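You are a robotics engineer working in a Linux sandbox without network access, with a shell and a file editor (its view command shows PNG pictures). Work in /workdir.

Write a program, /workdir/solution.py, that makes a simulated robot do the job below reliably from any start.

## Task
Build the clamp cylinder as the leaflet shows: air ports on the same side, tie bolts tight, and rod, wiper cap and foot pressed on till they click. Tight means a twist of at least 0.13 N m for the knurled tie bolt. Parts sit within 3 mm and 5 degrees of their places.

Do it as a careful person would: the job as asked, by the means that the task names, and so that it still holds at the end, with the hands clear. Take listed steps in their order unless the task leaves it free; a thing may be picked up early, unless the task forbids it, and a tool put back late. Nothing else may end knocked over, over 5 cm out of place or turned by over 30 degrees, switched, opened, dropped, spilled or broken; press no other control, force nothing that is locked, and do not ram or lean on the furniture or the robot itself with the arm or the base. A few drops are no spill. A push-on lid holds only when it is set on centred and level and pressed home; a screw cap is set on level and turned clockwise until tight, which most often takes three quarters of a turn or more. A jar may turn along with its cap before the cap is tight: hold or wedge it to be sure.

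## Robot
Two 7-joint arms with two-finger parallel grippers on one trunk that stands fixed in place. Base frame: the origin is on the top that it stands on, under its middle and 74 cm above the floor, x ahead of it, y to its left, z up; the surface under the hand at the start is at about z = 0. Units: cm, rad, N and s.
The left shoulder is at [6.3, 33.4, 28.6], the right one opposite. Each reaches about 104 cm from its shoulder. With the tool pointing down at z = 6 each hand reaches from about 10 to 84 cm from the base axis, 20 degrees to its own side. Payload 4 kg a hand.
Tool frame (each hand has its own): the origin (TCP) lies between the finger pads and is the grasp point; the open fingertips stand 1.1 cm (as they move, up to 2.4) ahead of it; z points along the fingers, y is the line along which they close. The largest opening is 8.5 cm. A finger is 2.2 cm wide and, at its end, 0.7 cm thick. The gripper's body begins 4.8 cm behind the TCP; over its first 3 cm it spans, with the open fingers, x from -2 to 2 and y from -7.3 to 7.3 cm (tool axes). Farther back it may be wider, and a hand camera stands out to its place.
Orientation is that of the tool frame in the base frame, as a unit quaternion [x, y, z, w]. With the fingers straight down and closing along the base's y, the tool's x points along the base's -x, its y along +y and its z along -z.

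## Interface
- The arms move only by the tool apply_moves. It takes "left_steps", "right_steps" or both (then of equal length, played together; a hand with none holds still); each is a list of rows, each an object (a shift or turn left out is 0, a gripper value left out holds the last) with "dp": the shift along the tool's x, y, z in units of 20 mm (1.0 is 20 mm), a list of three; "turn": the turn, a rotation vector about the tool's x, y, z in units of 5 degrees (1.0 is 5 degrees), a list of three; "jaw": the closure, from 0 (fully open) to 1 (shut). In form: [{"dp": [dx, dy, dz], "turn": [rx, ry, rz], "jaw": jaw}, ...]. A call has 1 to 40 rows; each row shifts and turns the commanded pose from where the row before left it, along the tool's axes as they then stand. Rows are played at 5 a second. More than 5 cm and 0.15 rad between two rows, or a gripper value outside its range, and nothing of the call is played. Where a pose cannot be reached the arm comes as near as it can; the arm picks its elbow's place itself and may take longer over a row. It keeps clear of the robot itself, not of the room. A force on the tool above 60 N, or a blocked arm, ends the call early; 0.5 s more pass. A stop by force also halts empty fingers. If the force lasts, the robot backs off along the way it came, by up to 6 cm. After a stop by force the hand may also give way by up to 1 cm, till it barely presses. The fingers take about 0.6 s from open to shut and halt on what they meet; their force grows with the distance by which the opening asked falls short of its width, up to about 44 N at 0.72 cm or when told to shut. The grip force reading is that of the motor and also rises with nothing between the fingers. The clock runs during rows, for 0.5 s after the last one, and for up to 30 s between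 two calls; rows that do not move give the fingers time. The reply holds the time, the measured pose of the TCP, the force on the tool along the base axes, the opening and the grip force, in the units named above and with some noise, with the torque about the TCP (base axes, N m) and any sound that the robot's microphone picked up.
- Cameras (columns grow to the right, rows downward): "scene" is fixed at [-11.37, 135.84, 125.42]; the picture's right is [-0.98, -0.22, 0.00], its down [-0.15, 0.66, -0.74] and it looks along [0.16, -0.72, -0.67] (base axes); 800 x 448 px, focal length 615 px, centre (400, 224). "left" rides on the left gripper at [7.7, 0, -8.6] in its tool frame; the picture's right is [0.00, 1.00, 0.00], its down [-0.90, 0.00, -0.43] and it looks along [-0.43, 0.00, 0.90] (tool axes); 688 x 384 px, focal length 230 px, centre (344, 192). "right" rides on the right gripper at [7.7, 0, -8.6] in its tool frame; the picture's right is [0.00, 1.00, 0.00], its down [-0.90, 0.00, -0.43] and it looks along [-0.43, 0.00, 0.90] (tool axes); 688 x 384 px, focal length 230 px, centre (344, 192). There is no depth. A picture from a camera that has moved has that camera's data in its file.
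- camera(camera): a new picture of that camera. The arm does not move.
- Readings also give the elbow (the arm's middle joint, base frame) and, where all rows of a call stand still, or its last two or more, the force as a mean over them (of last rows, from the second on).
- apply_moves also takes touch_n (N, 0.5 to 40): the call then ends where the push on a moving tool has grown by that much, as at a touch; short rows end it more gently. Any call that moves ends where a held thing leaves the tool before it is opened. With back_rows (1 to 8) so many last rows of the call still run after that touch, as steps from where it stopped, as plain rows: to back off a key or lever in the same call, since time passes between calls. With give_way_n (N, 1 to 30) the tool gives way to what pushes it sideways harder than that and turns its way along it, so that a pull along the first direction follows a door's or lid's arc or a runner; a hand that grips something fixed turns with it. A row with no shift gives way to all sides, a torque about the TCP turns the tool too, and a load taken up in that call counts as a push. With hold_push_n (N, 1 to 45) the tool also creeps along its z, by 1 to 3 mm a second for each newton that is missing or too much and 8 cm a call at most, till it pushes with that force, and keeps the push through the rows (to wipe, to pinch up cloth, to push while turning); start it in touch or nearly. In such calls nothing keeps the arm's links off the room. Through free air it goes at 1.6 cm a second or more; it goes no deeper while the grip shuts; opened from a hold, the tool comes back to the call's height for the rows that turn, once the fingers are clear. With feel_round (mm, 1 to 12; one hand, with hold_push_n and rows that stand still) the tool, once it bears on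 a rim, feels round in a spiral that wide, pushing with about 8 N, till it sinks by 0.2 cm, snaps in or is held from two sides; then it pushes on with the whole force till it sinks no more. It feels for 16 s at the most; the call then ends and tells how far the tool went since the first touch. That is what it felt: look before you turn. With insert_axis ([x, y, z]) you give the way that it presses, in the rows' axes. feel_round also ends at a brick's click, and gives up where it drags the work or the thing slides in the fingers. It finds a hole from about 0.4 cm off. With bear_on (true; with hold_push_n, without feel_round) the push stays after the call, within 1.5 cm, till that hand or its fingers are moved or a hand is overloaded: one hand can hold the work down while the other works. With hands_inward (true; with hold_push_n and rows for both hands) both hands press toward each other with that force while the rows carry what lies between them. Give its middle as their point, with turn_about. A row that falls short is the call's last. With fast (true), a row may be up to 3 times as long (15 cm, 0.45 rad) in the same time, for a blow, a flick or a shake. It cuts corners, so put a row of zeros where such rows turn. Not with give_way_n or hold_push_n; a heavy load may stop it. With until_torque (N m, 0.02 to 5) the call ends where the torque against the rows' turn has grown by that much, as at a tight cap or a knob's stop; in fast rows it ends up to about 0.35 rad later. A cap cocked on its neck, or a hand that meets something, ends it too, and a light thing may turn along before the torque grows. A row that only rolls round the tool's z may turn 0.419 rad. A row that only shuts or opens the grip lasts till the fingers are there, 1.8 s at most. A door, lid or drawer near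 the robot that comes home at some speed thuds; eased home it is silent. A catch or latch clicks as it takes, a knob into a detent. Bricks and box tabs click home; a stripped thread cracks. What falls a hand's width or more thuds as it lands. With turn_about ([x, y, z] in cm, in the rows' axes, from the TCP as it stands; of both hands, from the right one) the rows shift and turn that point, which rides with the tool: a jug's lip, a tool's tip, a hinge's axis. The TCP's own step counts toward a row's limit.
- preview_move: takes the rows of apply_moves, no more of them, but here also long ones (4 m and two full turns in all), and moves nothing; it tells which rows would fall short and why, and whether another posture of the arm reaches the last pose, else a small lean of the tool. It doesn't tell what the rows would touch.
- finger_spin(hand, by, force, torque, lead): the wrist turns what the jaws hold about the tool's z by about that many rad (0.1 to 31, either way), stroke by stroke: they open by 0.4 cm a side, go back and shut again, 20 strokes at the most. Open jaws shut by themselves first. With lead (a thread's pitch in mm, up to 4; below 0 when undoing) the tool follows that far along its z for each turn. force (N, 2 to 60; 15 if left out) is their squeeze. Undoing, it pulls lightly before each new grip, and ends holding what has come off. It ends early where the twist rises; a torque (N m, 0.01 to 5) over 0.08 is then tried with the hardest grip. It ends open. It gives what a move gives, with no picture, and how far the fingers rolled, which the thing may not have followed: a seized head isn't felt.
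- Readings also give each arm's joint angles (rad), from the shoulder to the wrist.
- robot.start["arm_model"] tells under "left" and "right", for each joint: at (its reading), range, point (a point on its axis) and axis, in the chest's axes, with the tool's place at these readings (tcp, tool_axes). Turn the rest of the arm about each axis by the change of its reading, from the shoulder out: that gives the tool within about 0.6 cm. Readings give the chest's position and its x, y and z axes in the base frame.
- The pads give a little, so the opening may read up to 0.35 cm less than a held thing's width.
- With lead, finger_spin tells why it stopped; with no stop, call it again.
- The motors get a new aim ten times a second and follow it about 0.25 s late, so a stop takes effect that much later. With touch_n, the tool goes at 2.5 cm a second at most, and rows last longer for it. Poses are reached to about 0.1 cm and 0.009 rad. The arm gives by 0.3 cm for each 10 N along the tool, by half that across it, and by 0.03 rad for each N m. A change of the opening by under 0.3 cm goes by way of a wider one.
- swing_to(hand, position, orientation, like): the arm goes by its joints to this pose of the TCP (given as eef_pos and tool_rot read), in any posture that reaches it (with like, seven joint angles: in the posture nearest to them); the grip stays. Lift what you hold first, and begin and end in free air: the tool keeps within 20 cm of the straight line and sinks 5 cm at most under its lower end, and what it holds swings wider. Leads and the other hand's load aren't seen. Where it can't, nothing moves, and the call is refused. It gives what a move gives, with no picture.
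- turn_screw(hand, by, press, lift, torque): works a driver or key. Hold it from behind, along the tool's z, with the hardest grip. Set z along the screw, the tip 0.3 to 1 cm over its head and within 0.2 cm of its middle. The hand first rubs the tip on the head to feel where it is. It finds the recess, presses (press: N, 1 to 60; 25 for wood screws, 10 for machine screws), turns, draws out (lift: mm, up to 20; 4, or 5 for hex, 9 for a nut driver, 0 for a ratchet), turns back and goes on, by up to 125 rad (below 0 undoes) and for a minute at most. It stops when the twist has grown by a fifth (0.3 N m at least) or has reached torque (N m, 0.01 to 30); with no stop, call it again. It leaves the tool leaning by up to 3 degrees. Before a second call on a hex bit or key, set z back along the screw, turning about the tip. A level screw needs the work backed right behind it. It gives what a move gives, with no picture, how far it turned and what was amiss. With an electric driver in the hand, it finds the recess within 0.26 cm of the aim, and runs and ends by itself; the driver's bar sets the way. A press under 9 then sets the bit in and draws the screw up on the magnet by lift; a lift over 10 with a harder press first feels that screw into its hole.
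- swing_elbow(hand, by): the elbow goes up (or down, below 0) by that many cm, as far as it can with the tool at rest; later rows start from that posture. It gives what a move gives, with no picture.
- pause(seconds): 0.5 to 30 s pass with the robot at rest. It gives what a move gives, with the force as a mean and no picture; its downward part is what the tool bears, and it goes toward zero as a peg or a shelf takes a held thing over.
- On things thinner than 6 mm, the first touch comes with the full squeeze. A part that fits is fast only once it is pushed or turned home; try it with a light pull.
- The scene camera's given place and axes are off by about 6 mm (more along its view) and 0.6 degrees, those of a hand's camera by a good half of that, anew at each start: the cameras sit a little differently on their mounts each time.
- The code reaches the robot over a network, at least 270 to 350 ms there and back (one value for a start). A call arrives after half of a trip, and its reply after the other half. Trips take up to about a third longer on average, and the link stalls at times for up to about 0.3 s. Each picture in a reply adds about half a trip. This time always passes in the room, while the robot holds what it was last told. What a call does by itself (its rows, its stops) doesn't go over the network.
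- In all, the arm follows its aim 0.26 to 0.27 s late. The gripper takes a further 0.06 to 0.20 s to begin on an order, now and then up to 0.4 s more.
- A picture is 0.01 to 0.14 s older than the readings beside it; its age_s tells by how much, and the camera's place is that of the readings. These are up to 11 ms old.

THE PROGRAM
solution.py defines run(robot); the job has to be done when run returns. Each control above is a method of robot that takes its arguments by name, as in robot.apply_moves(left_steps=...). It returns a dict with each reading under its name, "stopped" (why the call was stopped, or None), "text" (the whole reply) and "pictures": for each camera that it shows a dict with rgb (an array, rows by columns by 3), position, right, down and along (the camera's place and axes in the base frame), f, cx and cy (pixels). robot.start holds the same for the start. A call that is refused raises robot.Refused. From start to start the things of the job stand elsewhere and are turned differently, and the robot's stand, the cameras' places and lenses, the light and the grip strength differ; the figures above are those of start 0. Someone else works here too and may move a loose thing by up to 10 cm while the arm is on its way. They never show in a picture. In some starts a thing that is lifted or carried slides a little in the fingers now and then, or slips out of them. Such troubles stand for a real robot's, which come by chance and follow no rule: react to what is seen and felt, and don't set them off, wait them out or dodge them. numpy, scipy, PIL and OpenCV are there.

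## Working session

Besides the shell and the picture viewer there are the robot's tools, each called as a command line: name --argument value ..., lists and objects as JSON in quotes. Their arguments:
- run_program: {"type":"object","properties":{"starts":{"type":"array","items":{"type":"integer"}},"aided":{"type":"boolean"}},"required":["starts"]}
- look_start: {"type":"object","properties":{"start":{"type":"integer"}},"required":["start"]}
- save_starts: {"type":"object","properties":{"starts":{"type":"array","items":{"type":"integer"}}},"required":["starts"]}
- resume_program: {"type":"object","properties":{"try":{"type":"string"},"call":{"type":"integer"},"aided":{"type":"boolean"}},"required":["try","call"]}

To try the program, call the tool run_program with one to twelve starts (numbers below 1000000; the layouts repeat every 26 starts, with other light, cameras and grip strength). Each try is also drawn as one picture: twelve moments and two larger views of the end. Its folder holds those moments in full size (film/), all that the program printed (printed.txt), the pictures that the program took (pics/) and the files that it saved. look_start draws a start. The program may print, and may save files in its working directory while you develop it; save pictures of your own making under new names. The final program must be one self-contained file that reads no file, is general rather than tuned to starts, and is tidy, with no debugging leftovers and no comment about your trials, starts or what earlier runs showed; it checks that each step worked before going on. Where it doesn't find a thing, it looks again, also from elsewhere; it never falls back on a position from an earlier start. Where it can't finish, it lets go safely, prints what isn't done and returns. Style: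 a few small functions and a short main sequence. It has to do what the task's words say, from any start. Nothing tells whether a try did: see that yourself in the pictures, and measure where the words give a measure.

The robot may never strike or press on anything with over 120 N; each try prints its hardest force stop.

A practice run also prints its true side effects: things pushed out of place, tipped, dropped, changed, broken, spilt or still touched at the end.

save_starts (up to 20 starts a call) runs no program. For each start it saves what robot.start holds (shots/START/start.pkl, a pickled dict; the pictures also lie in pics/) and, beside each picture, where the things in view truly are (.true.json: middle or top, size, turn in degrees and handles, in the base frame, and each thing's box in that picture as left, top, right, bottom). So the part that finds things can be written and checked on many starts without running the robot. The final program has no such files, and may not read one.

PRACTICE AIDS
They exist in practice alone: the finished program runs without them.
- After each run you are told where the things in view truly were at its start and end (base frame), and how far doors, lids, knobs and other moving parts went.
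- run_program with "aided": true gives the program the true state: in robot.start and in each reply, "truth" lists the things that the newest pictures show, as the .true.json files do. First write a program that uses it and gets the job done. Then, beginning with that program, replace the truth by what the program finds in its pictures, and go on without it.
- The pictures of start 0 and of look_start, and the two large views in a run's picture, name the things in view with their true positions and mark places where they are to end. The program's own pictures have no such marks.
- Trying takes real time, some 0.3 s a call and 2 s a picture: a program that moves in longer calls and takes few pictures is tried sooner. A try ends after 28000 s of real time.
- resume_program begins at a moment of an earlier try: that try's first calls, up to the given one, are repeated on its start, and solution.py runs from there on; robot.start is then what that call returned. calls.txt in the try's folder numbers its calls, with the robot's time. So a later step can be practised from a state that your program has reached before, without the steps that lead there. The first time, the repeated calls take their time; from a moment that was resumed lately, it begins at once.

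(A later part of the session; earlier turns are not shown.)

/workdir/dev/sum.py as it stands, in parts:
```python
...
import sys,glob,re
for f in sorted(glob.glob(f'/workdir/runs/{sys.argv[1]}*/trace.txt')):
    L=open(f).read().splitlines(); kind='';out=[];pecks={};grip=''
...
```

run_program --starts '[16,26,27,29]' --aided true

```text
start 16: the program ran to its end; ended at 1775 s after 761 calls; force stops 0; side effects: none; picture: runs/016_start16/film.png
truly, at the start (base frame, cm): yellow buffer middle [43.3, -7.6, 0.5], turned -174.0 degrees; yellow buffer middle [53.8, 21.9, 0.5], turned 79.0 degrees; piston middle [37.0, -23.5, 4.8], turned -90.0 degrees; blue piston seal middle [15.7, -11.0, 0.4], turned 29.0 degrees; black guide ring middle [35.7, 14.7, 0.4], turned -96.0 degrees; piston plate middle [11.5, 22.4, 0.4], turned -95.0 degrees; cylinder barrel middle [14.0, 11.0, 5.0], turned -32.0 degrees; front end cap middle [36.6, 29.6, 2.0], turned 73.0 degrees; bronze bush middle [24.6, 5.0, 1.6], turned 80.0 degrees; dust boot middle [21.5, -23.0, 1.0], turned 175.0 degrees; piston rod middle [37.0, -30.3, 10.2], turned -90.0 degrees; red wiper cap middle [29.1, -21.7, 1.0], turned 141.0 degrees; clamp foot middle [35.5, -58.8, 1.4], turned 121.0 degrees; knurled tie bolt middle [37.0, -35.5, 7.7], turned -90.0 degrees; knurled tie bolt middle [37.0, -40.3, 7.7], turned -90.0 degrees; knurled tie bolt middle [37.0, -45.1, 7.7], turned -90.0 degrees
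truly, at the end (base frame, cm): cylinder barrel middle [31.0, -10.0, 7.6], turned -30.0 degrees; front end cap middle [30.4, -9.9, 14.1], turned -90.0 degrees; dust boot middle [31.0, -10.0, 18.3], turned 175.0 degrees; piston rod middle [31.0, -10.0, 13.1], turned -78.0 degrees; red wiper cap middle [31.0, -9.9, 16.4], turned 123.0 degrees; clamp foot middle [31.0, -10.0, 20.9], turned -169.0 degrees; knurled tie bolt middle [33.8, -7.2, 9.5], turned -158.0 degrees; knurled tie bolt middle [28.2, -7.2, 9.5], turned -102.0 degrees; knurled tie bolt middle [28.2, -12.8, 9.5], turned -14.0 degrees; knurled tie bolt middle [33.8, -12.8, 9.5], turned -132.0 degrees
done

start 26: the program ran to its end; ended at 1741 s after 1063 calls; force stops 0; side effects: none; picture: runs/016_start26/film.png
truly, at the start (base frame, cm): yellow buffer middle [28.1, 36.6, 0.5], turned -99.0 degrees; yellow buffer middle [18.2, 10.2, 0.5], turned 116.0 degrees; piston middle [37.0, -3.5, 4.8], turned -90.0 degrees; blue piston seal middle [29.8, 45.4, 0.4], turned 100.0 degrees; black guide ring middle [13.5, 16.8, 0.4], turned 90.0 degrees; piston plate middle [20.6, 39.9, 0.4], turned 115.0 degrees; cylinder barrel middle [32.8, 28.5, 5.0], turned 105.0 degrees; front end cap middle [48.5, 40.8, 2.0], turned -128.0 degrees; bronze bush middle [41.4, 11.3, 1.6], turned 48.0 degrees; dust boot middle [25.0, -21.7, 1.0], turned 146.0 degrees; piston rod middle [37.0, -10.3, 10.2], turned -90.0 degrees; red wiper cap middle [29.7, -7.7, 1.0], turned -17.0 degrees; clamp foot middle [2.5, -15.5, 1.4], turned -13.0 degrees; knurled tie bolt middle [37.0, -15.5, 7.7], turned -90.0 degrees; knurled tie bolt middle [37.0, -20.3, 7.7], turned -90.0 degrees; knurled tie bolt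 middle [37.0, -25.1, 7.7], turned -90.0 degrees
truly, at the end (base frame, cm): cylinder barrel middle [31.0, 10.0, 7.6], turned 93.0 degrees; front end cap middle [30.4, 10.0, 14.2], turned -90.0 degrees; bronze bush middle [31.0, 10.0, 15.3], turned -3.0 degrees; dust boot middle [25.0, -21.7, 1.0], turned 146.0 degrees; piston rod middle [30.9, 10.0, 13.1], turned -85.0 degrees; red wiper cap middle [29.7, -7.7, 1.0], turned -17.0 degrees; clamp foot middle [2.5, -15.5, 1.4], turned -13.0 degrees; knurled tie bolt middle [43.7, -9.1, 0.6], turned -10.0 degrees; knurled tie bolt middle [27.0, -18.2, 1.9], turned -38.0 degrees; knurled tie bolt middle [33.8, 12.8, 9.6], turned 99.0 degrees; knurled tie bolt middle [28.2, 12.8, 9.6], turned -109.0 degrees; leaflet middle [56.9, 1.0, 13.3], turned -97.0 degrees
the knurled tie bolt slipped out of the fingers
the knurled tie bolt was missed by the fingers
the knurled tie bolt would not go in
the knurled tie bolt is not where it was seen
the knurled tie bolt was not found
the knurled tie bolt was not found
the knurled tie bolt was not found
the knurled tie bolt was not found
the knurled tie bolt was not found
the knurled tie bolt was not found
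not done: the knurled tie bolt was not found

start 27: the program ran to its end; ended at 1678 s after 753 calls; force stops 0; side effects: none; picture: runs/016_start27/film.png
truly, at the start (base frame, cm): yellow buffer middle [28.7, -8.4, 0.5], turned -166.0 degrees; yellow buffer middle [52.4, 41.6, 0.5], turned -96.0 degrees; piston middle [37.0, -8.5, 4.8], turned -90.0 degrees; blue piston seal middle [20.7, 7.4, 0.4], turned 82.0 degrees; black guide ring middle [32.4, 46.9, 0.4], turned 25.0 degrees; piston plate middle [11.9, 25.1, 0.4], turned -82.0 degrees; cylinder barrel middle [39.2, 27.3, 5.0], turned -38.0 degrees; bronze bush middle [17.5, -14.9, 1.6], turned -7.0 degrees; dust boot middle [45.4, -26.1, 1.0], turned -176.0 degrees; piston rod middle [37.0, -15.3, 10.2], turned -90.0 degrees; red wiper cap middle [21.3, -25.9, 1.0], turned -110.0 degrees; clamp foot middle [17.0, -2.5, 1.4], turned 120.0 degrees; knurled tie bolt middle [37.0, -20.5, 7.7], turned -90.0 degrees; knurled tie bolt middle [37.0, -25.3, 7.7], turned -90.0 degrees; knurled tie bolt middle [37.0, -30.1, 7.7], turned -90.0 degrees; knurled tie bolt middle [37.0, -34.9, 7.7], turned -90.0 degrees
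truly, at the end (base frame, cm): cylinder barrel middle [31.0, 5.0, 7.6], turned -45.0 degrees; front end cap middle [30.4, 5.1, 14.1], turned -90.0 degrees; bronze bush middle [31.0, 5.0, 15.3], turned 0.0 degrees; dust boot middle [31.0, 5.1, 18.3], turned -166.0 degrees; piston rod middle [31.0, 5.0, 13.1], turned -50.0 degrees; red wiper cap middle [31.0, 5.1, 16.4], turned -120.0 degrees; clamp foot middle [31.0, 5.0, 20.9], turned 120.0 degrees; knurled tie bolt middle [33.8, 7.8, 9.5], turned -137.0 degrees; knurled tie bolt middle [28.2, 7.8, 9.5], turned -69.0 degrees; knurled tie bolt middle [28.2, 2.2, 9.5], turned -119.0 degrees; knurled tie bolt middle [33.8, 2.2, 9.5], turned -163.0 degrees
done

start 29: the program ran to its end; ended at 801 s after 438 calls; force stops 0; side effects: none; picture: runs/016_start29/film.png
truly, at the start (base frame, cm): yellow buffer middle [20.7, 20.0, 0.5], turned -145.0 degrees; yellow buffer middle [25.4, -8.7, 0.5], turned 115.0 degrees; piston middle [37.0, -3.5, 4.8], turned -90.0 degrees; blue piston seal middle [21.5, 32.7, 0.4], turned -129.0 degrees; piston plate middle [27.4, 60.7, 0.4], turned 12.0 degrees; cylinder barrel middle [40.0, 30.9, 5.0], turned -55.0 degrees; front end cap middle [39.5, 42.5, 2.0], turned 178.0 degrees; bronze bush middle [27.5, 0.3, 1.6], turned -54.0 degrees; dust boot middle [15.7, 7.5, 1.0], turned 38.0 degrees; piston rod middle [37.0, -10.3, 10.2], turned -90.0 degrees; red wiper cap middle [17.0, -22.5, 1.0], turned 59.0 degrees; clamp foot middle [17.9, -6.1, 1.4], turned 122.0 degrees; knurled tie bolt middle [37.0, -15.5, 7.7], turned -90.0 degrees; knurled tie bolt middle [37.0, -20.3, 7.7], turned -90.0 degrees; knurled tie bolt middle [37.0, -25.1, 7.7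], turned -90.0 degrees; knurled tie bolt middle [37.0, -29.9, 7.7], turned -90.0 degrees
truly, at the end (base frame, cm): cylinder barrel middle [31.0, 10.0, 7.6], turned -53.0 degrees; front end cap middle [30.4, 10.0, 14.2], turned -90.0 degrees; dust boot middle [31.0, 10.0, 18.3], turned 39.0 degrees; piston rod middle [31.0, 10.0, 13.1], turned -100.0 degrees; red wiper cap middle [31.0, 10.0, 16.4], turned 52.0 degrees; clamp foot middle [31.0, 10.0, 20.9], turned 121.0 degrees; knurled tie bolt middle [33.8, 12.8, 9.9], turned 135.0 degrees; knurled tie bolt middle [37.0, -20.3, 7.7], turned -90.0 degrees; knurled tie bolt middle [37.0, -25.1, 7.7], turned -90.0 degrees; knurled tie bolt middle [37.0, -29.9, 7.7], turned -90.0 degrees
done
```

```bash
cd /workdir; python3 dev/sum.py 016 | cut -c1-200; grep "twist\|spin" runs/016_start16/trace.txt runs/016_start27/trace.txt | sed 's/.*start//; s/trace.txt//; s/TRUE d=.*z=//; s/tilt=0//; s/the twist at the wrist rose to the torque asked for/ROSE/' | cut -c1-120 | awk '{$1=$1};1' | grep -v "^27.*twist 0.16"
```

```text
016_start16 grip 26.7 t 1769.3 stocks ['12'] cannot 2 unwound 2 pecks {'cap': 5}
     974.6 locate 135 True moved 0.3 d=-8.8,37.06
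     1769.3 done
016_start26 grip 21.6 t 1737.3 stocks ['15'] cannot 0 unwound 14 pecks {'225': 46}
     551.2 cap 182.0
     621.7    TRAVEL FAILED right [33.77 12.75 32.22] 584.98 0 at [ 36.88 -15.53  22.3 ] -120 [0.536, 0.208, 0.03, 
     621.7 the knurled tie bolt slipped out of the fingers
     626.7 locate 225 False moved 0.0 d=1.11,-1.02
     630.1 locate 225 True moved 3.6 d=-0.77,2.01
     634.0 locate 225 True moved 0.7 d=-1.06,-1.44
     642.9 the knurled tie bolt was missed by the fingers
     647.9 locate 225 False moved 0.0 d=-0.3,-0.
     651.3 locate 225 True moved 0.5 d=0.09,0.24
     655.1 locate 225 False moved 0.0 d=0.09,0.24
     658.5 locate 225 True moved 0.0 d=0.05,0.24
     662.3 locate 225 False moved 0.0 d=0.05,0.24
     665.7 locate 225 True moved 0.1 d=0.07,0.32
     681.7 in hand 225 d=-0.97,-0.97 dz=0.02 tilt 13.0 err -0.5
016_start27 grip 23.3 t 1671.8 stocks ['13'] cannot 0 unwound 2 pecks {}
     1671.8 done
016_start29 grip 42.9 t 793.8 stocks ['15'] cannot 0 unwound 2 pecks {}
     540.0 cap 178.1
     793.8 done
16/: 1166.2 twist 0.16 True turned 20 [1.8, 17.2] yaw=-159.0
16/: 1217.8 twist 0.16 True turned 12 [1.8, 17.2] yaw=5.0
16/: 1257.2 twist 0.16 True turned 45 [1.8, 17.2] yaw=-96.0
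16/: 1295.5 twist 0.16 True turned 48 [1.8, 17.2] yaw=6.0
16/: 1311.6 twist 0.16 True turned 18 [1.8, 17.2] yaw=-158.0
16/: 1326.6 twist 0.16 True turned 21 [1.8, 17.2] yaw=-5.0
16/: 1342.2 twist 0.16 True turned 3 [1.8, 17.2] yaw=-99.0
16/: 1357.6 twist 0.16 True turned 9 [1.8, 17.2] yaw=-5.0
16/: 1374.7 twist 0.16 True turned 20 [1.8, 17.2] yaw=-158.0
16/: 1382.5 twist 0.24 False turned 40 [1.8, 17.2] yaw=-159.0
16/: 1397.3 spin 0.13 ROSE 0.1 [1.8, 17.2] yaw=-159.0
16/: 1412.3 spin 0.16 ROSE 0.02 [1.8, 17.2] yaw=-158.0
16/: 1429.3 spin 0.2 None 0.4 [1.8, 17.2] yaw=-158.0
16/: 1443.8 twist 0.16 True turned 3 [1.8, 17.2] yaw=-9.0
16/: 1452.4 twist 0.24 False turned 40 [1.8, 17.2] yaw=-13.0
16/: 1468.0 spin 0.13 ROSE 0.23 [1.8, 17.2] yaw=-13.0
16/: 1484.8 spin 0.16 ROSE 0.23 [1.8, 17.2] yaw=-13.0
16/: 1495.0 spin 0.2 None 0.4 [1.8, 17.2] yaw=-14.0
16/: 1513.1 twist 0.16 True turned 4 [1.8, 17.2] yaw=-100.0
16/: 1521.9 twist 0.24 False turned 40 [1.8, 17.2] yaw=-102.0
16/: 1537.3 spin 0.13 ROSE 0.23 [1.8, 17.2] yaw=-102.0
16/: 1554.0 spin 0.16 ROSE 0.23 [1.8, 17.2] yaw=-102.0
16/: 1571.1 spin 0.2 ROSE 0.23 [1.8, 17.2] yaw=-102.0
16/: 1586.9 twist 0.16 True turned 7 [1.8, 17.2] yaw=-13.0
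16/: 1595.1 twist 0.24 False turned 40 [1.8, 17.2] yaw=-14.0
16/: 1609.2 spin 0.13 ROSE 0.02 [1.8, 17.2] yaw=-14.0
16/: 1624.1 spin 0.16 ROSE 0.02 [1.8, 17.2] yaw=-14.0
16/: 1634.5 spin 0.2 None 0.4 [1.8, 17.2] yaw=-14.0
27/: 1319.3 twist 0.24 False turned 40 [1.8, 17.2] yaw=-138.0
27/: 1332.9 spin 0.13 ROSE 0.02 [1.8, 17.2] yaw=-137.0
27/: 1347.7 spin 0.16 ROSE 0.02 [1.8, 17.2] yaw=-137.0
27/: 1364.5 spin 0.2 None 0.4 [1.8, 17.2] yaw=-137.0
27/: 1387.2 twist 0.24 False turned 40 [1.8, 17.2] yaw=-118.0
27/: 1401.1 spin 0.13 ROSE 0.02 [1.8, 17.2] yaw=-118.0
27/: 1416.4 spin 0.16 ROSE 0.04 [1.8, 17.2] yaw=-118.0
27/: 1426.5 spin 0.2 None 0.4 [1.8, 17.2] yaw=-119.0
27/: 1452.5 twist 0.24 False turned 40 [1.8, 17.2] yaw=-70.0
27/: 1466.1 spin 0.13 ROSE 0.02 [1.8, 17.2] yaw=-67.0
27/: 1480.9 spin 0.16 ROSE 0.02 [1.8, 17.2] yaw=-68.0
27/: 1490.0 spin 0.2 None 0.4 [1.8, 17.2] yaw=-69.0
27/: 1515.5 twist 0.24 False turned 40 [1.8, 17.2] yaw=-161.0
27/: 1529.2 spin 0.13 ROSE 0.02 [1.8, 17.2] yaw=-159.0
27/: 1538.2 spin 0.16 None 0.4 [1.8, 17.2] yaw=-162.0
27/: 1548.6 spin 0.2 None 0.4 [1.8, 17.2] yaw=-163.0
```

```bash
cd /workdir && awk '$1>530' runs/016_start26/trace.txt | grep -v "cannot\|unwound\|stock" | cut -c1-170 | awk '/lower/{n++; if(n>3) next} !/lower/{n=0} {print}' | head -60
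```

```text
  531.5   in hand -162 z 22.07 err 0 TRUE d=[-0.63  0.04] z=[22.0, 26.0] yaw=-89.0 tilt=0
  533.8    lower 21.1 -> 21.13 aim [0. 0.] at [ 0.07 -0.09] F [0.4, -0.1, -2.3] 
  536.7    lower 20.0 -> 19.97 aim [0. 0.] at [-0.03 -0.14] F [0.3, 0.3, -1.6] 
  539.9    lower 18.6 -> 18.6 aim [0. 0.] at [0.02 0.04] F [-0.2, -1.0, -2.9] 
  551.2   cap 182.0 TRUE d=[-0.62 -0.01] z=[12.2, 16.1] yaw=-88.0 tilt=0
  563.2   cap 180.1 TRUE d=[-0.6   0.04] z=[12.2, 16.1] yaw=-90.0 tilt=0
  563.2 == bronze bush 
  568.2   locate bronze bush left -140 0 True [41.37 11.37  0.  ] moved 0.3  TRUE d=[ 0.03 -0.07] z=[0.0, 3.2] yaw=48.0 tilt=0
  577.7   held left gap 2.47 21.8 hold [-0.02 -0.    4.94]
  581.4   in hand -195 z 22.16 err 0 TRUE d=[-0.08  0.08] z=[22.2, 25.4] yaw=-3.0 tilt=0
  583.7    lower 21.1 -> 21.16 aim [0. 0.] at [-0.01 -0.06] F [0.1, -0.1, -0.7] 
  586.6    lower 20.0 -> 19.91 aim [0. 0.] at [-0.   -0.07] F [-0.4, 0.7, -0.7] 
  589.7    lower 18.6 -> 18.65 aim [0. 0.] at [-0.08  0.06] F [0.1, -0.2, 0.3] 
  600.5   seat -194 z 13.7 err 0 TRUE d=[-0.01  0.01] z=[13.7, 16.9] yaw=-3.0 tilt=0
  600.5 == knurled tie bolt 225
  610.8   locate knurled tie bolt right -120 0 True [ 37.02 -15.48   0.  ] moved 0.3  TRUE d=[-0.02 -0.02] z=[0.0, 15.4] yaw=-90.0 tilt=0
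  618.7   held right gap 1.79 0.1 hold [-0.02  0.   16.32]
  621.7    TRAVEL FAILED right [33.77 12.75 32.22] 584.98 0 at [ 36.88 -15.53  22.3 ] -120 [0.536, 0.208, 0.03, 1.918, -0.005, 1.016, 0.545]
  621.7 PRINT the knurled tie bolt slipped out of the fingers
  626.7   locate knurled tie bolt right -120 0 False [ 36.89 -15.58   0.  ] moved 0.0  TRUE d=[ 1.11 -1.02] z=[3.0, 18.5] yaw=-53.0 tilt=12
  630.1   locate knurled tie bolt right -120 0 True [ 38.77 -18.61   0.  ] moved 3.6  TRUE d=[-0.77  2.01] z=[3.0, 18.5] yaw=-53.0 tilt=12
  634.0   locate knurled tie bolt right -130 0 True [ 38.06 -18.86   0.  ] moved 0.7  TRUE d=[-1.06 -1.44] z=[0.0, 15.4] yaw=-90.0 tilt=0
  642.9 PRINT the knurled tie bolt was missed by the fingers
  647.9   locate knurled tie bolt right -130 0 False [ 37.2 -20.4   0. ] moved 0.0  TRUE d=[-0.3 -0. ] z=[0.0, 15.4] yaw=-92.0 tilt=1
  651.3   locate knurled tie bolt right -130 0 True [ 36.81 -20.64   0.  ] moved 0.5  TRUE d=[0.09 0.24] z=[0.0, 15.4] yaw=-92.0 tilt=1
  655.1   locate knurled tie bolt right -130 0 False [ 36.81 -20.64   0.  ] moved 0.0  TRUE d=[0.09 0.24] z=[0.0, 15.4] yaw=-92.0 tilt=1
  658.5   locate knurled tie bolt right -130 0 True [ 36.85 -20.64   0.  ] moved 0.0  TRUE d=[0.05 0.24] z=[0.0, 15.4] yaw=-92.0 tilt=1
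  662.3   locate knurled tie bolt right -130 0 False [ 36.85 -20.64   0.  ] moved 0.0  TRUE d=[0.05 0.24] z=[0.0, 15.4] yaw=-92.0 tilt=1
  665.7   locate knurled tie bolt right -130 0 True [ 36.83 -20.72   0.  ] moved 0.1  TRUE d=[0.07 0.32] z=[0.0, 15.4] yaw=-92.0 tilt=1
  669.9   locate knurled tie bolt right -110 0 True [ 36.83 -20.57   0.  ] moved 0.1  TRUE d=[0.07 0.17] z=[0.0, 15.4] yaw=-92.0 tilt=1
  677.5   held right gap 1.79 22.4 hold [-0.11  0.   16.41]
  681.7   in hand -135 z 18.48 err -0.5 TRUE d=[-0.97 -0.97] z=[18.5, 34.0] yaw=-122.0 tilt=13
  684.8    lower 14.8 -> 16.21 aim [0. 0.] at [0.03 0.08] F [0.8, 0.8, 0.3] STOP
  686.6    lower 13.7 -> 16.23 aim [0. 0.] at [-0.11 -0.07] F [0.0, 0.7, 0.7] STOP
  690.0    lower 13.7 -> 16.21 aim [0.06 0.02] at [0.2  0.13] F [0.3, -0.3, 0.4] STOP
  832.7 PRINT the knurled tie bolt would not go in
  840.0    lower 4.4 -> 4.61 aim [  3.07 -33.31] at [  3.25 -33.23] F [-2.1, 1.9, 1.6] 
  843.6    lower 3.0 -> 2.95 aim [  3.07 -33.31] at [  3.1 -33.5] F [-0.8, 1.5, 0.8] 
  847.0    lower -0.3 -> -0.31 aim [  3.07 -33.31] at [  3.19 -33.25] F [-0.6, 1.3, 0.4] 
  852.7   locate knurled tie bolt right -120 -1 False [ 36.83 -20.57   0.  ] moved 0.0  TRUE d=[1.97 3.17] z=[3.1, 18.2] yaw=-57.0 tilt=21
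  856.1   locate knurled tie bolt right -120 0 False [ 36.83 -20.57   0.  ] moved 0.0  TRUE d=[1.97 3.17] z=[3.1, 18.2] yaw=-57.0 tilt=21
  856.1 PRINT the knurled tie bolt is not where it was seen
  862.7   locate knurled tie bolt right -120 0 True [ 37.02 -25.07   0.  ] moved 0.2  TRUE d=[-0.02 -0.03] z=[0.0, 15.4] yaw=-90.0 tilt=0
  869.6   held right gap 1.74 22.1 hold [ 0.11  0.   16.37]
  874.2   in hand -135 z 18.52 err 0 TRUE d=[-0.11 -0.14] z=[18.5, 33.9] yaw=-104.0 tilt=0
  877.7    lower 14.8 -> 14.76 aim [0. 0.] at [0.02 0.09] F [0.4, -0.3, -1.2] 
  880.2    lower 13.7 -> 14.39 aim [0. 0.] at [-0.05 -0.08] F [-0.3, 0.5, -0.3] STOP
  884.2    lower 13.7 -> 13.76 aim [0.04 0.06] at [0.17 0.03] F [0.1, -0.5, 0.0] 
  990.3 == knurled tie bolt 315
  995.5   locate knurled tie bolt right -170 0 True [ 37.   -29.91   0.  ] moved 0.2  TRUE d=[-0.    0.01] z=[0.0, 15.4] yaw=-90.0 tilt=0
 1003.3   held right gap 1.78 21.8 hold [-0.    0.   16.34]
 1010.9   in hand -45 z 18.67 err 0 TRUE d=[ 0.07 -0.09] z=[18.7, 34.1] yaw=35.0 tilt=1
 1014.3    lower 14.8 -> 14.61 aim [0. 0.] at [0.19 0.08] F [0.1, 0.2, -1.1] 
 1017.0    lower 13.7 -> 13.78 aim [0. 0.] at [-0.06 -0.03] F [0.7, -0.1, -1.2] 
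 1022.7    lower 3.0 -> 2.99 aim [0. 0.] at [0.06 0.11] F [0.0, -0.7, -0.6] 
 1123.2 == knurled tie bolt 45
 1225.7 PRINT the knurled tie bolt was not found
 1326.1 PRINT the knurled tie bolt was not found
 1425.7 PRINT the knurled tie bolt was not found
 1526.0 PRINT the knurled tie bolt was not found
```

```bash
cd /workdir && ls && wc -l src/*.py
```

```text
dev
old
pics
runs
shots
solution.py
src
start0
tmp
   40 src/a_head.py
   88 src/b_parts.py
  266 src/c_view.py
  169 src/d_arm.py
  224 src/e_bench.py
  317 src/f_steps.py
   78 src/g_main.py
 1182 total
```

```bash
cd /workdir && cat src/a_head.py src/b_parts.py
```

```text
"""Assembles the clamp cylinder with two arms and their hand cameras. Lengths in cm, angles in degrees."""
from contextlib import suppress
from dataclasses import dataclass

import cv2
import numpy as np
from scipy import ndimage
from scipy.spatial.transform import Rotation as Rot

UP = np.array([0.0, 0.0, 1.0])


class Setback(Exception):
    """A step did not work as planned; it may be tried again."""


def wrap(angle):
    return (angle + 180) % 360 - 180


def heading(angle):
    return np.array([np.cos(np.radians(angle)), np.sin(np.radians(angle)), 0.0])


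def bearing(vector):
    return np.degrees(np.arctan2(vector[1], vector[0]))


def about(axis, angle):
    return Rot.from_euler(axis, angle, degrees=True)


def at_height(point, z):
    return np.array([point[0], point[1], z], float)


def apart(a, b):
    return np.hypot(a[0] - b[0], a[1] - b[1])


# ---------------------------------------------------------------- the parts

@dataclass(frozen=True)
class Kind:
    """A kind of part. Heights are counted from its bottom."""
    name: str
    tubes: tuple            # its shape as tubes: inner radius, outer radius, bottom, top
    marks: tuple            # rings of colour seen from above: colours, height, inner radius, outer radius, share
    width: float            # where it is gripped
    tips: float             # height of the fingertips in that grip
    racked: float = None    # height at which it waits in the rack

    @property
    def radius(self):
        return 5.1 if self is FRONT_CAP else max(tube[1] for tube in self.tubes)

    @property
    def height(self):
        return max(tube[3] for tube in self.tubes)

    @property
    def rest(self):
        return self.racked or 0.0

    @property
    def sunk(self):
        """The height below which it is hidden where it waits."""
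        return -1 if self.racked is None else RACK_TOP - .1

    @property
    def marks_at_rest(self):
        return [(colours, z + self.rest, *ring) for colours, z, *ring in self.marks]


def ring_kind(name, colour, inner, outer, height, tips):
    marks = [(colour, height, inner + .2, outer - .1, .8), ('mat', height, outer + .4, outer + 1, .6)]
    if inner > 1:
        marks.append(('mat', height / 2, 0, .6, .5))
    return Kind(name, ((inner, outer, 0, height),), tuple(marks), 2 * outer, tips)


BUFFER = ring_kind('yellow buffer', 'yellow', .78, 1.8, .97, .4)
SEAL = ring_kind('blue piston seal', 'blue', 1.26, 2.47, .8, .12)
GUIDE_RING = ring_kind('black guide ring', 'black', 1.26, 2.4, .8, .12)
PLATE = ring_kind('piston plate', 'metal', 1.27, 2.43, .8, .12)
WIPER = ring_kind('red wiper cap', 'red', .76, 1.7, 1.85, .6)
BOOT = Kind('dust boot', ((.78, 1.35, 0, 2.0),),
            (('black', 2.0, 0, 1.25, .85), ('black', 1.0, 0, 1.1, .85), ('mat', 1.5, 2.0, 2.6, .8)), 2.7, .5)
PISTON = Kind('piston', ((0, .65, 0, 1.6), (0, 2.43, 1.6, 2.4), (.53, 1.2, 2.4, 4.8)),
              (('metal', 2.4, 1.2, 2.2, .8), ('mat wood', 2.4, 2.9, 3.5, .6)), 2.4, 2.9, racked=2.4)
ROD = Kind('piston rod', ((0, .45, 0, 1.4), (0, 1.5, 1.4, 1.8), (0, .7, 1.8, 13.85), (0, .45, 13.85, 15.22)),
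           (('metal', 1.8, .8, 1.4, .6), ('metal', 15.0, 0, .5, .6), ('wood', 1.4, 1.9, 2.4, .6)), 1.4, 11.8, racked=2.6)
BARREL = Kind('cylinder barrel', ((2.56, 2.8, 0, 10.03),),
              (('olive', 10, 0, 2.7, .8), ('olive', 3, 0, 2.4, .8), ('mat', 10, 3.4, 4, .5)), 5.6, 8.5)
FRONT_CAP = Kind('front end cap', ((1.0, 1.35, 2.2, 3.9),),
                 (('metal', 2.2, 2.2, 3.3, .8), ('mat', 2.2, 5.2, 5.8, .6)), 3.4, 2.5)
BUSH = Kind('bronze bush', ((.76, .95, 0, 2.4), (.76, 1.3, 2.4, 3.22)),
            (('bronze glare', 3.2, .7, 1.2, .7), ('mat', 3.2, 1.8, 2.4, .7)), 2.6, 2.55)
BOLT = Kind('knurled tie bolt', ((0, .3, 0, 12.5), (0, .87, 12.5, 15.36)),
            (('metal', 15.4, 0, .7, .8), ('mat wood', 15.4, 1.3, 1.8, .6), ('wood', 4, .5, 1.4, .55)), 1.8, 13.9, racked=0.0)
FOOT = Kind('clamp foot', ((0, .8, 0, 2.0), (0, 2.07, 2.0, 2.68)),
            (('metal', 2.7, 0, .9, .85), ('metal', 2.7, .9, 1.9, .85), ('mat', 2.7, 2.6, 3.2, .7)), 4.2, 1.5)
KIT = {BUFFER: 2, PISTON: 1, SEAL: 1, GUIDE_RING: 1, PLATE: 1, ROD: 1, BARREL: 1, FRONT_CAP: 1, BUSH: 1, BOLT: 4,
       WIPER: 1, BOOT: 1, FOOT: 1}
FIXTURE_MARKS = (('metal', 2.6, 2.2, 3.3, .8), ('black', 1.5, 5.0, 5.8, .7))
HOLE_PITCH = 2.75
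RACK_TOP = 4.0


@dataclass(eq=False)
class Part:
    """A part and the place of the middle of its bottom; port is the way that its air port faces."""
    kind: Kind
    pos: np.ndarray
    port: float = 0.0

    @property
    def top(self):
        return self.pos[2] + self.kind.height

    @property
    def posts(self):
        """The room that it takes, as upright posts: x, y, radius, top."""
        tubes = [(tube[1], tube[3]) for tube in self.kind.tubes] + [(5.1, 2.2)] * (self.kind is FRONT_CAP)
        return [(*self.pos[:2], radius, self.pos[2] + top) for radius, top in tubes]
```

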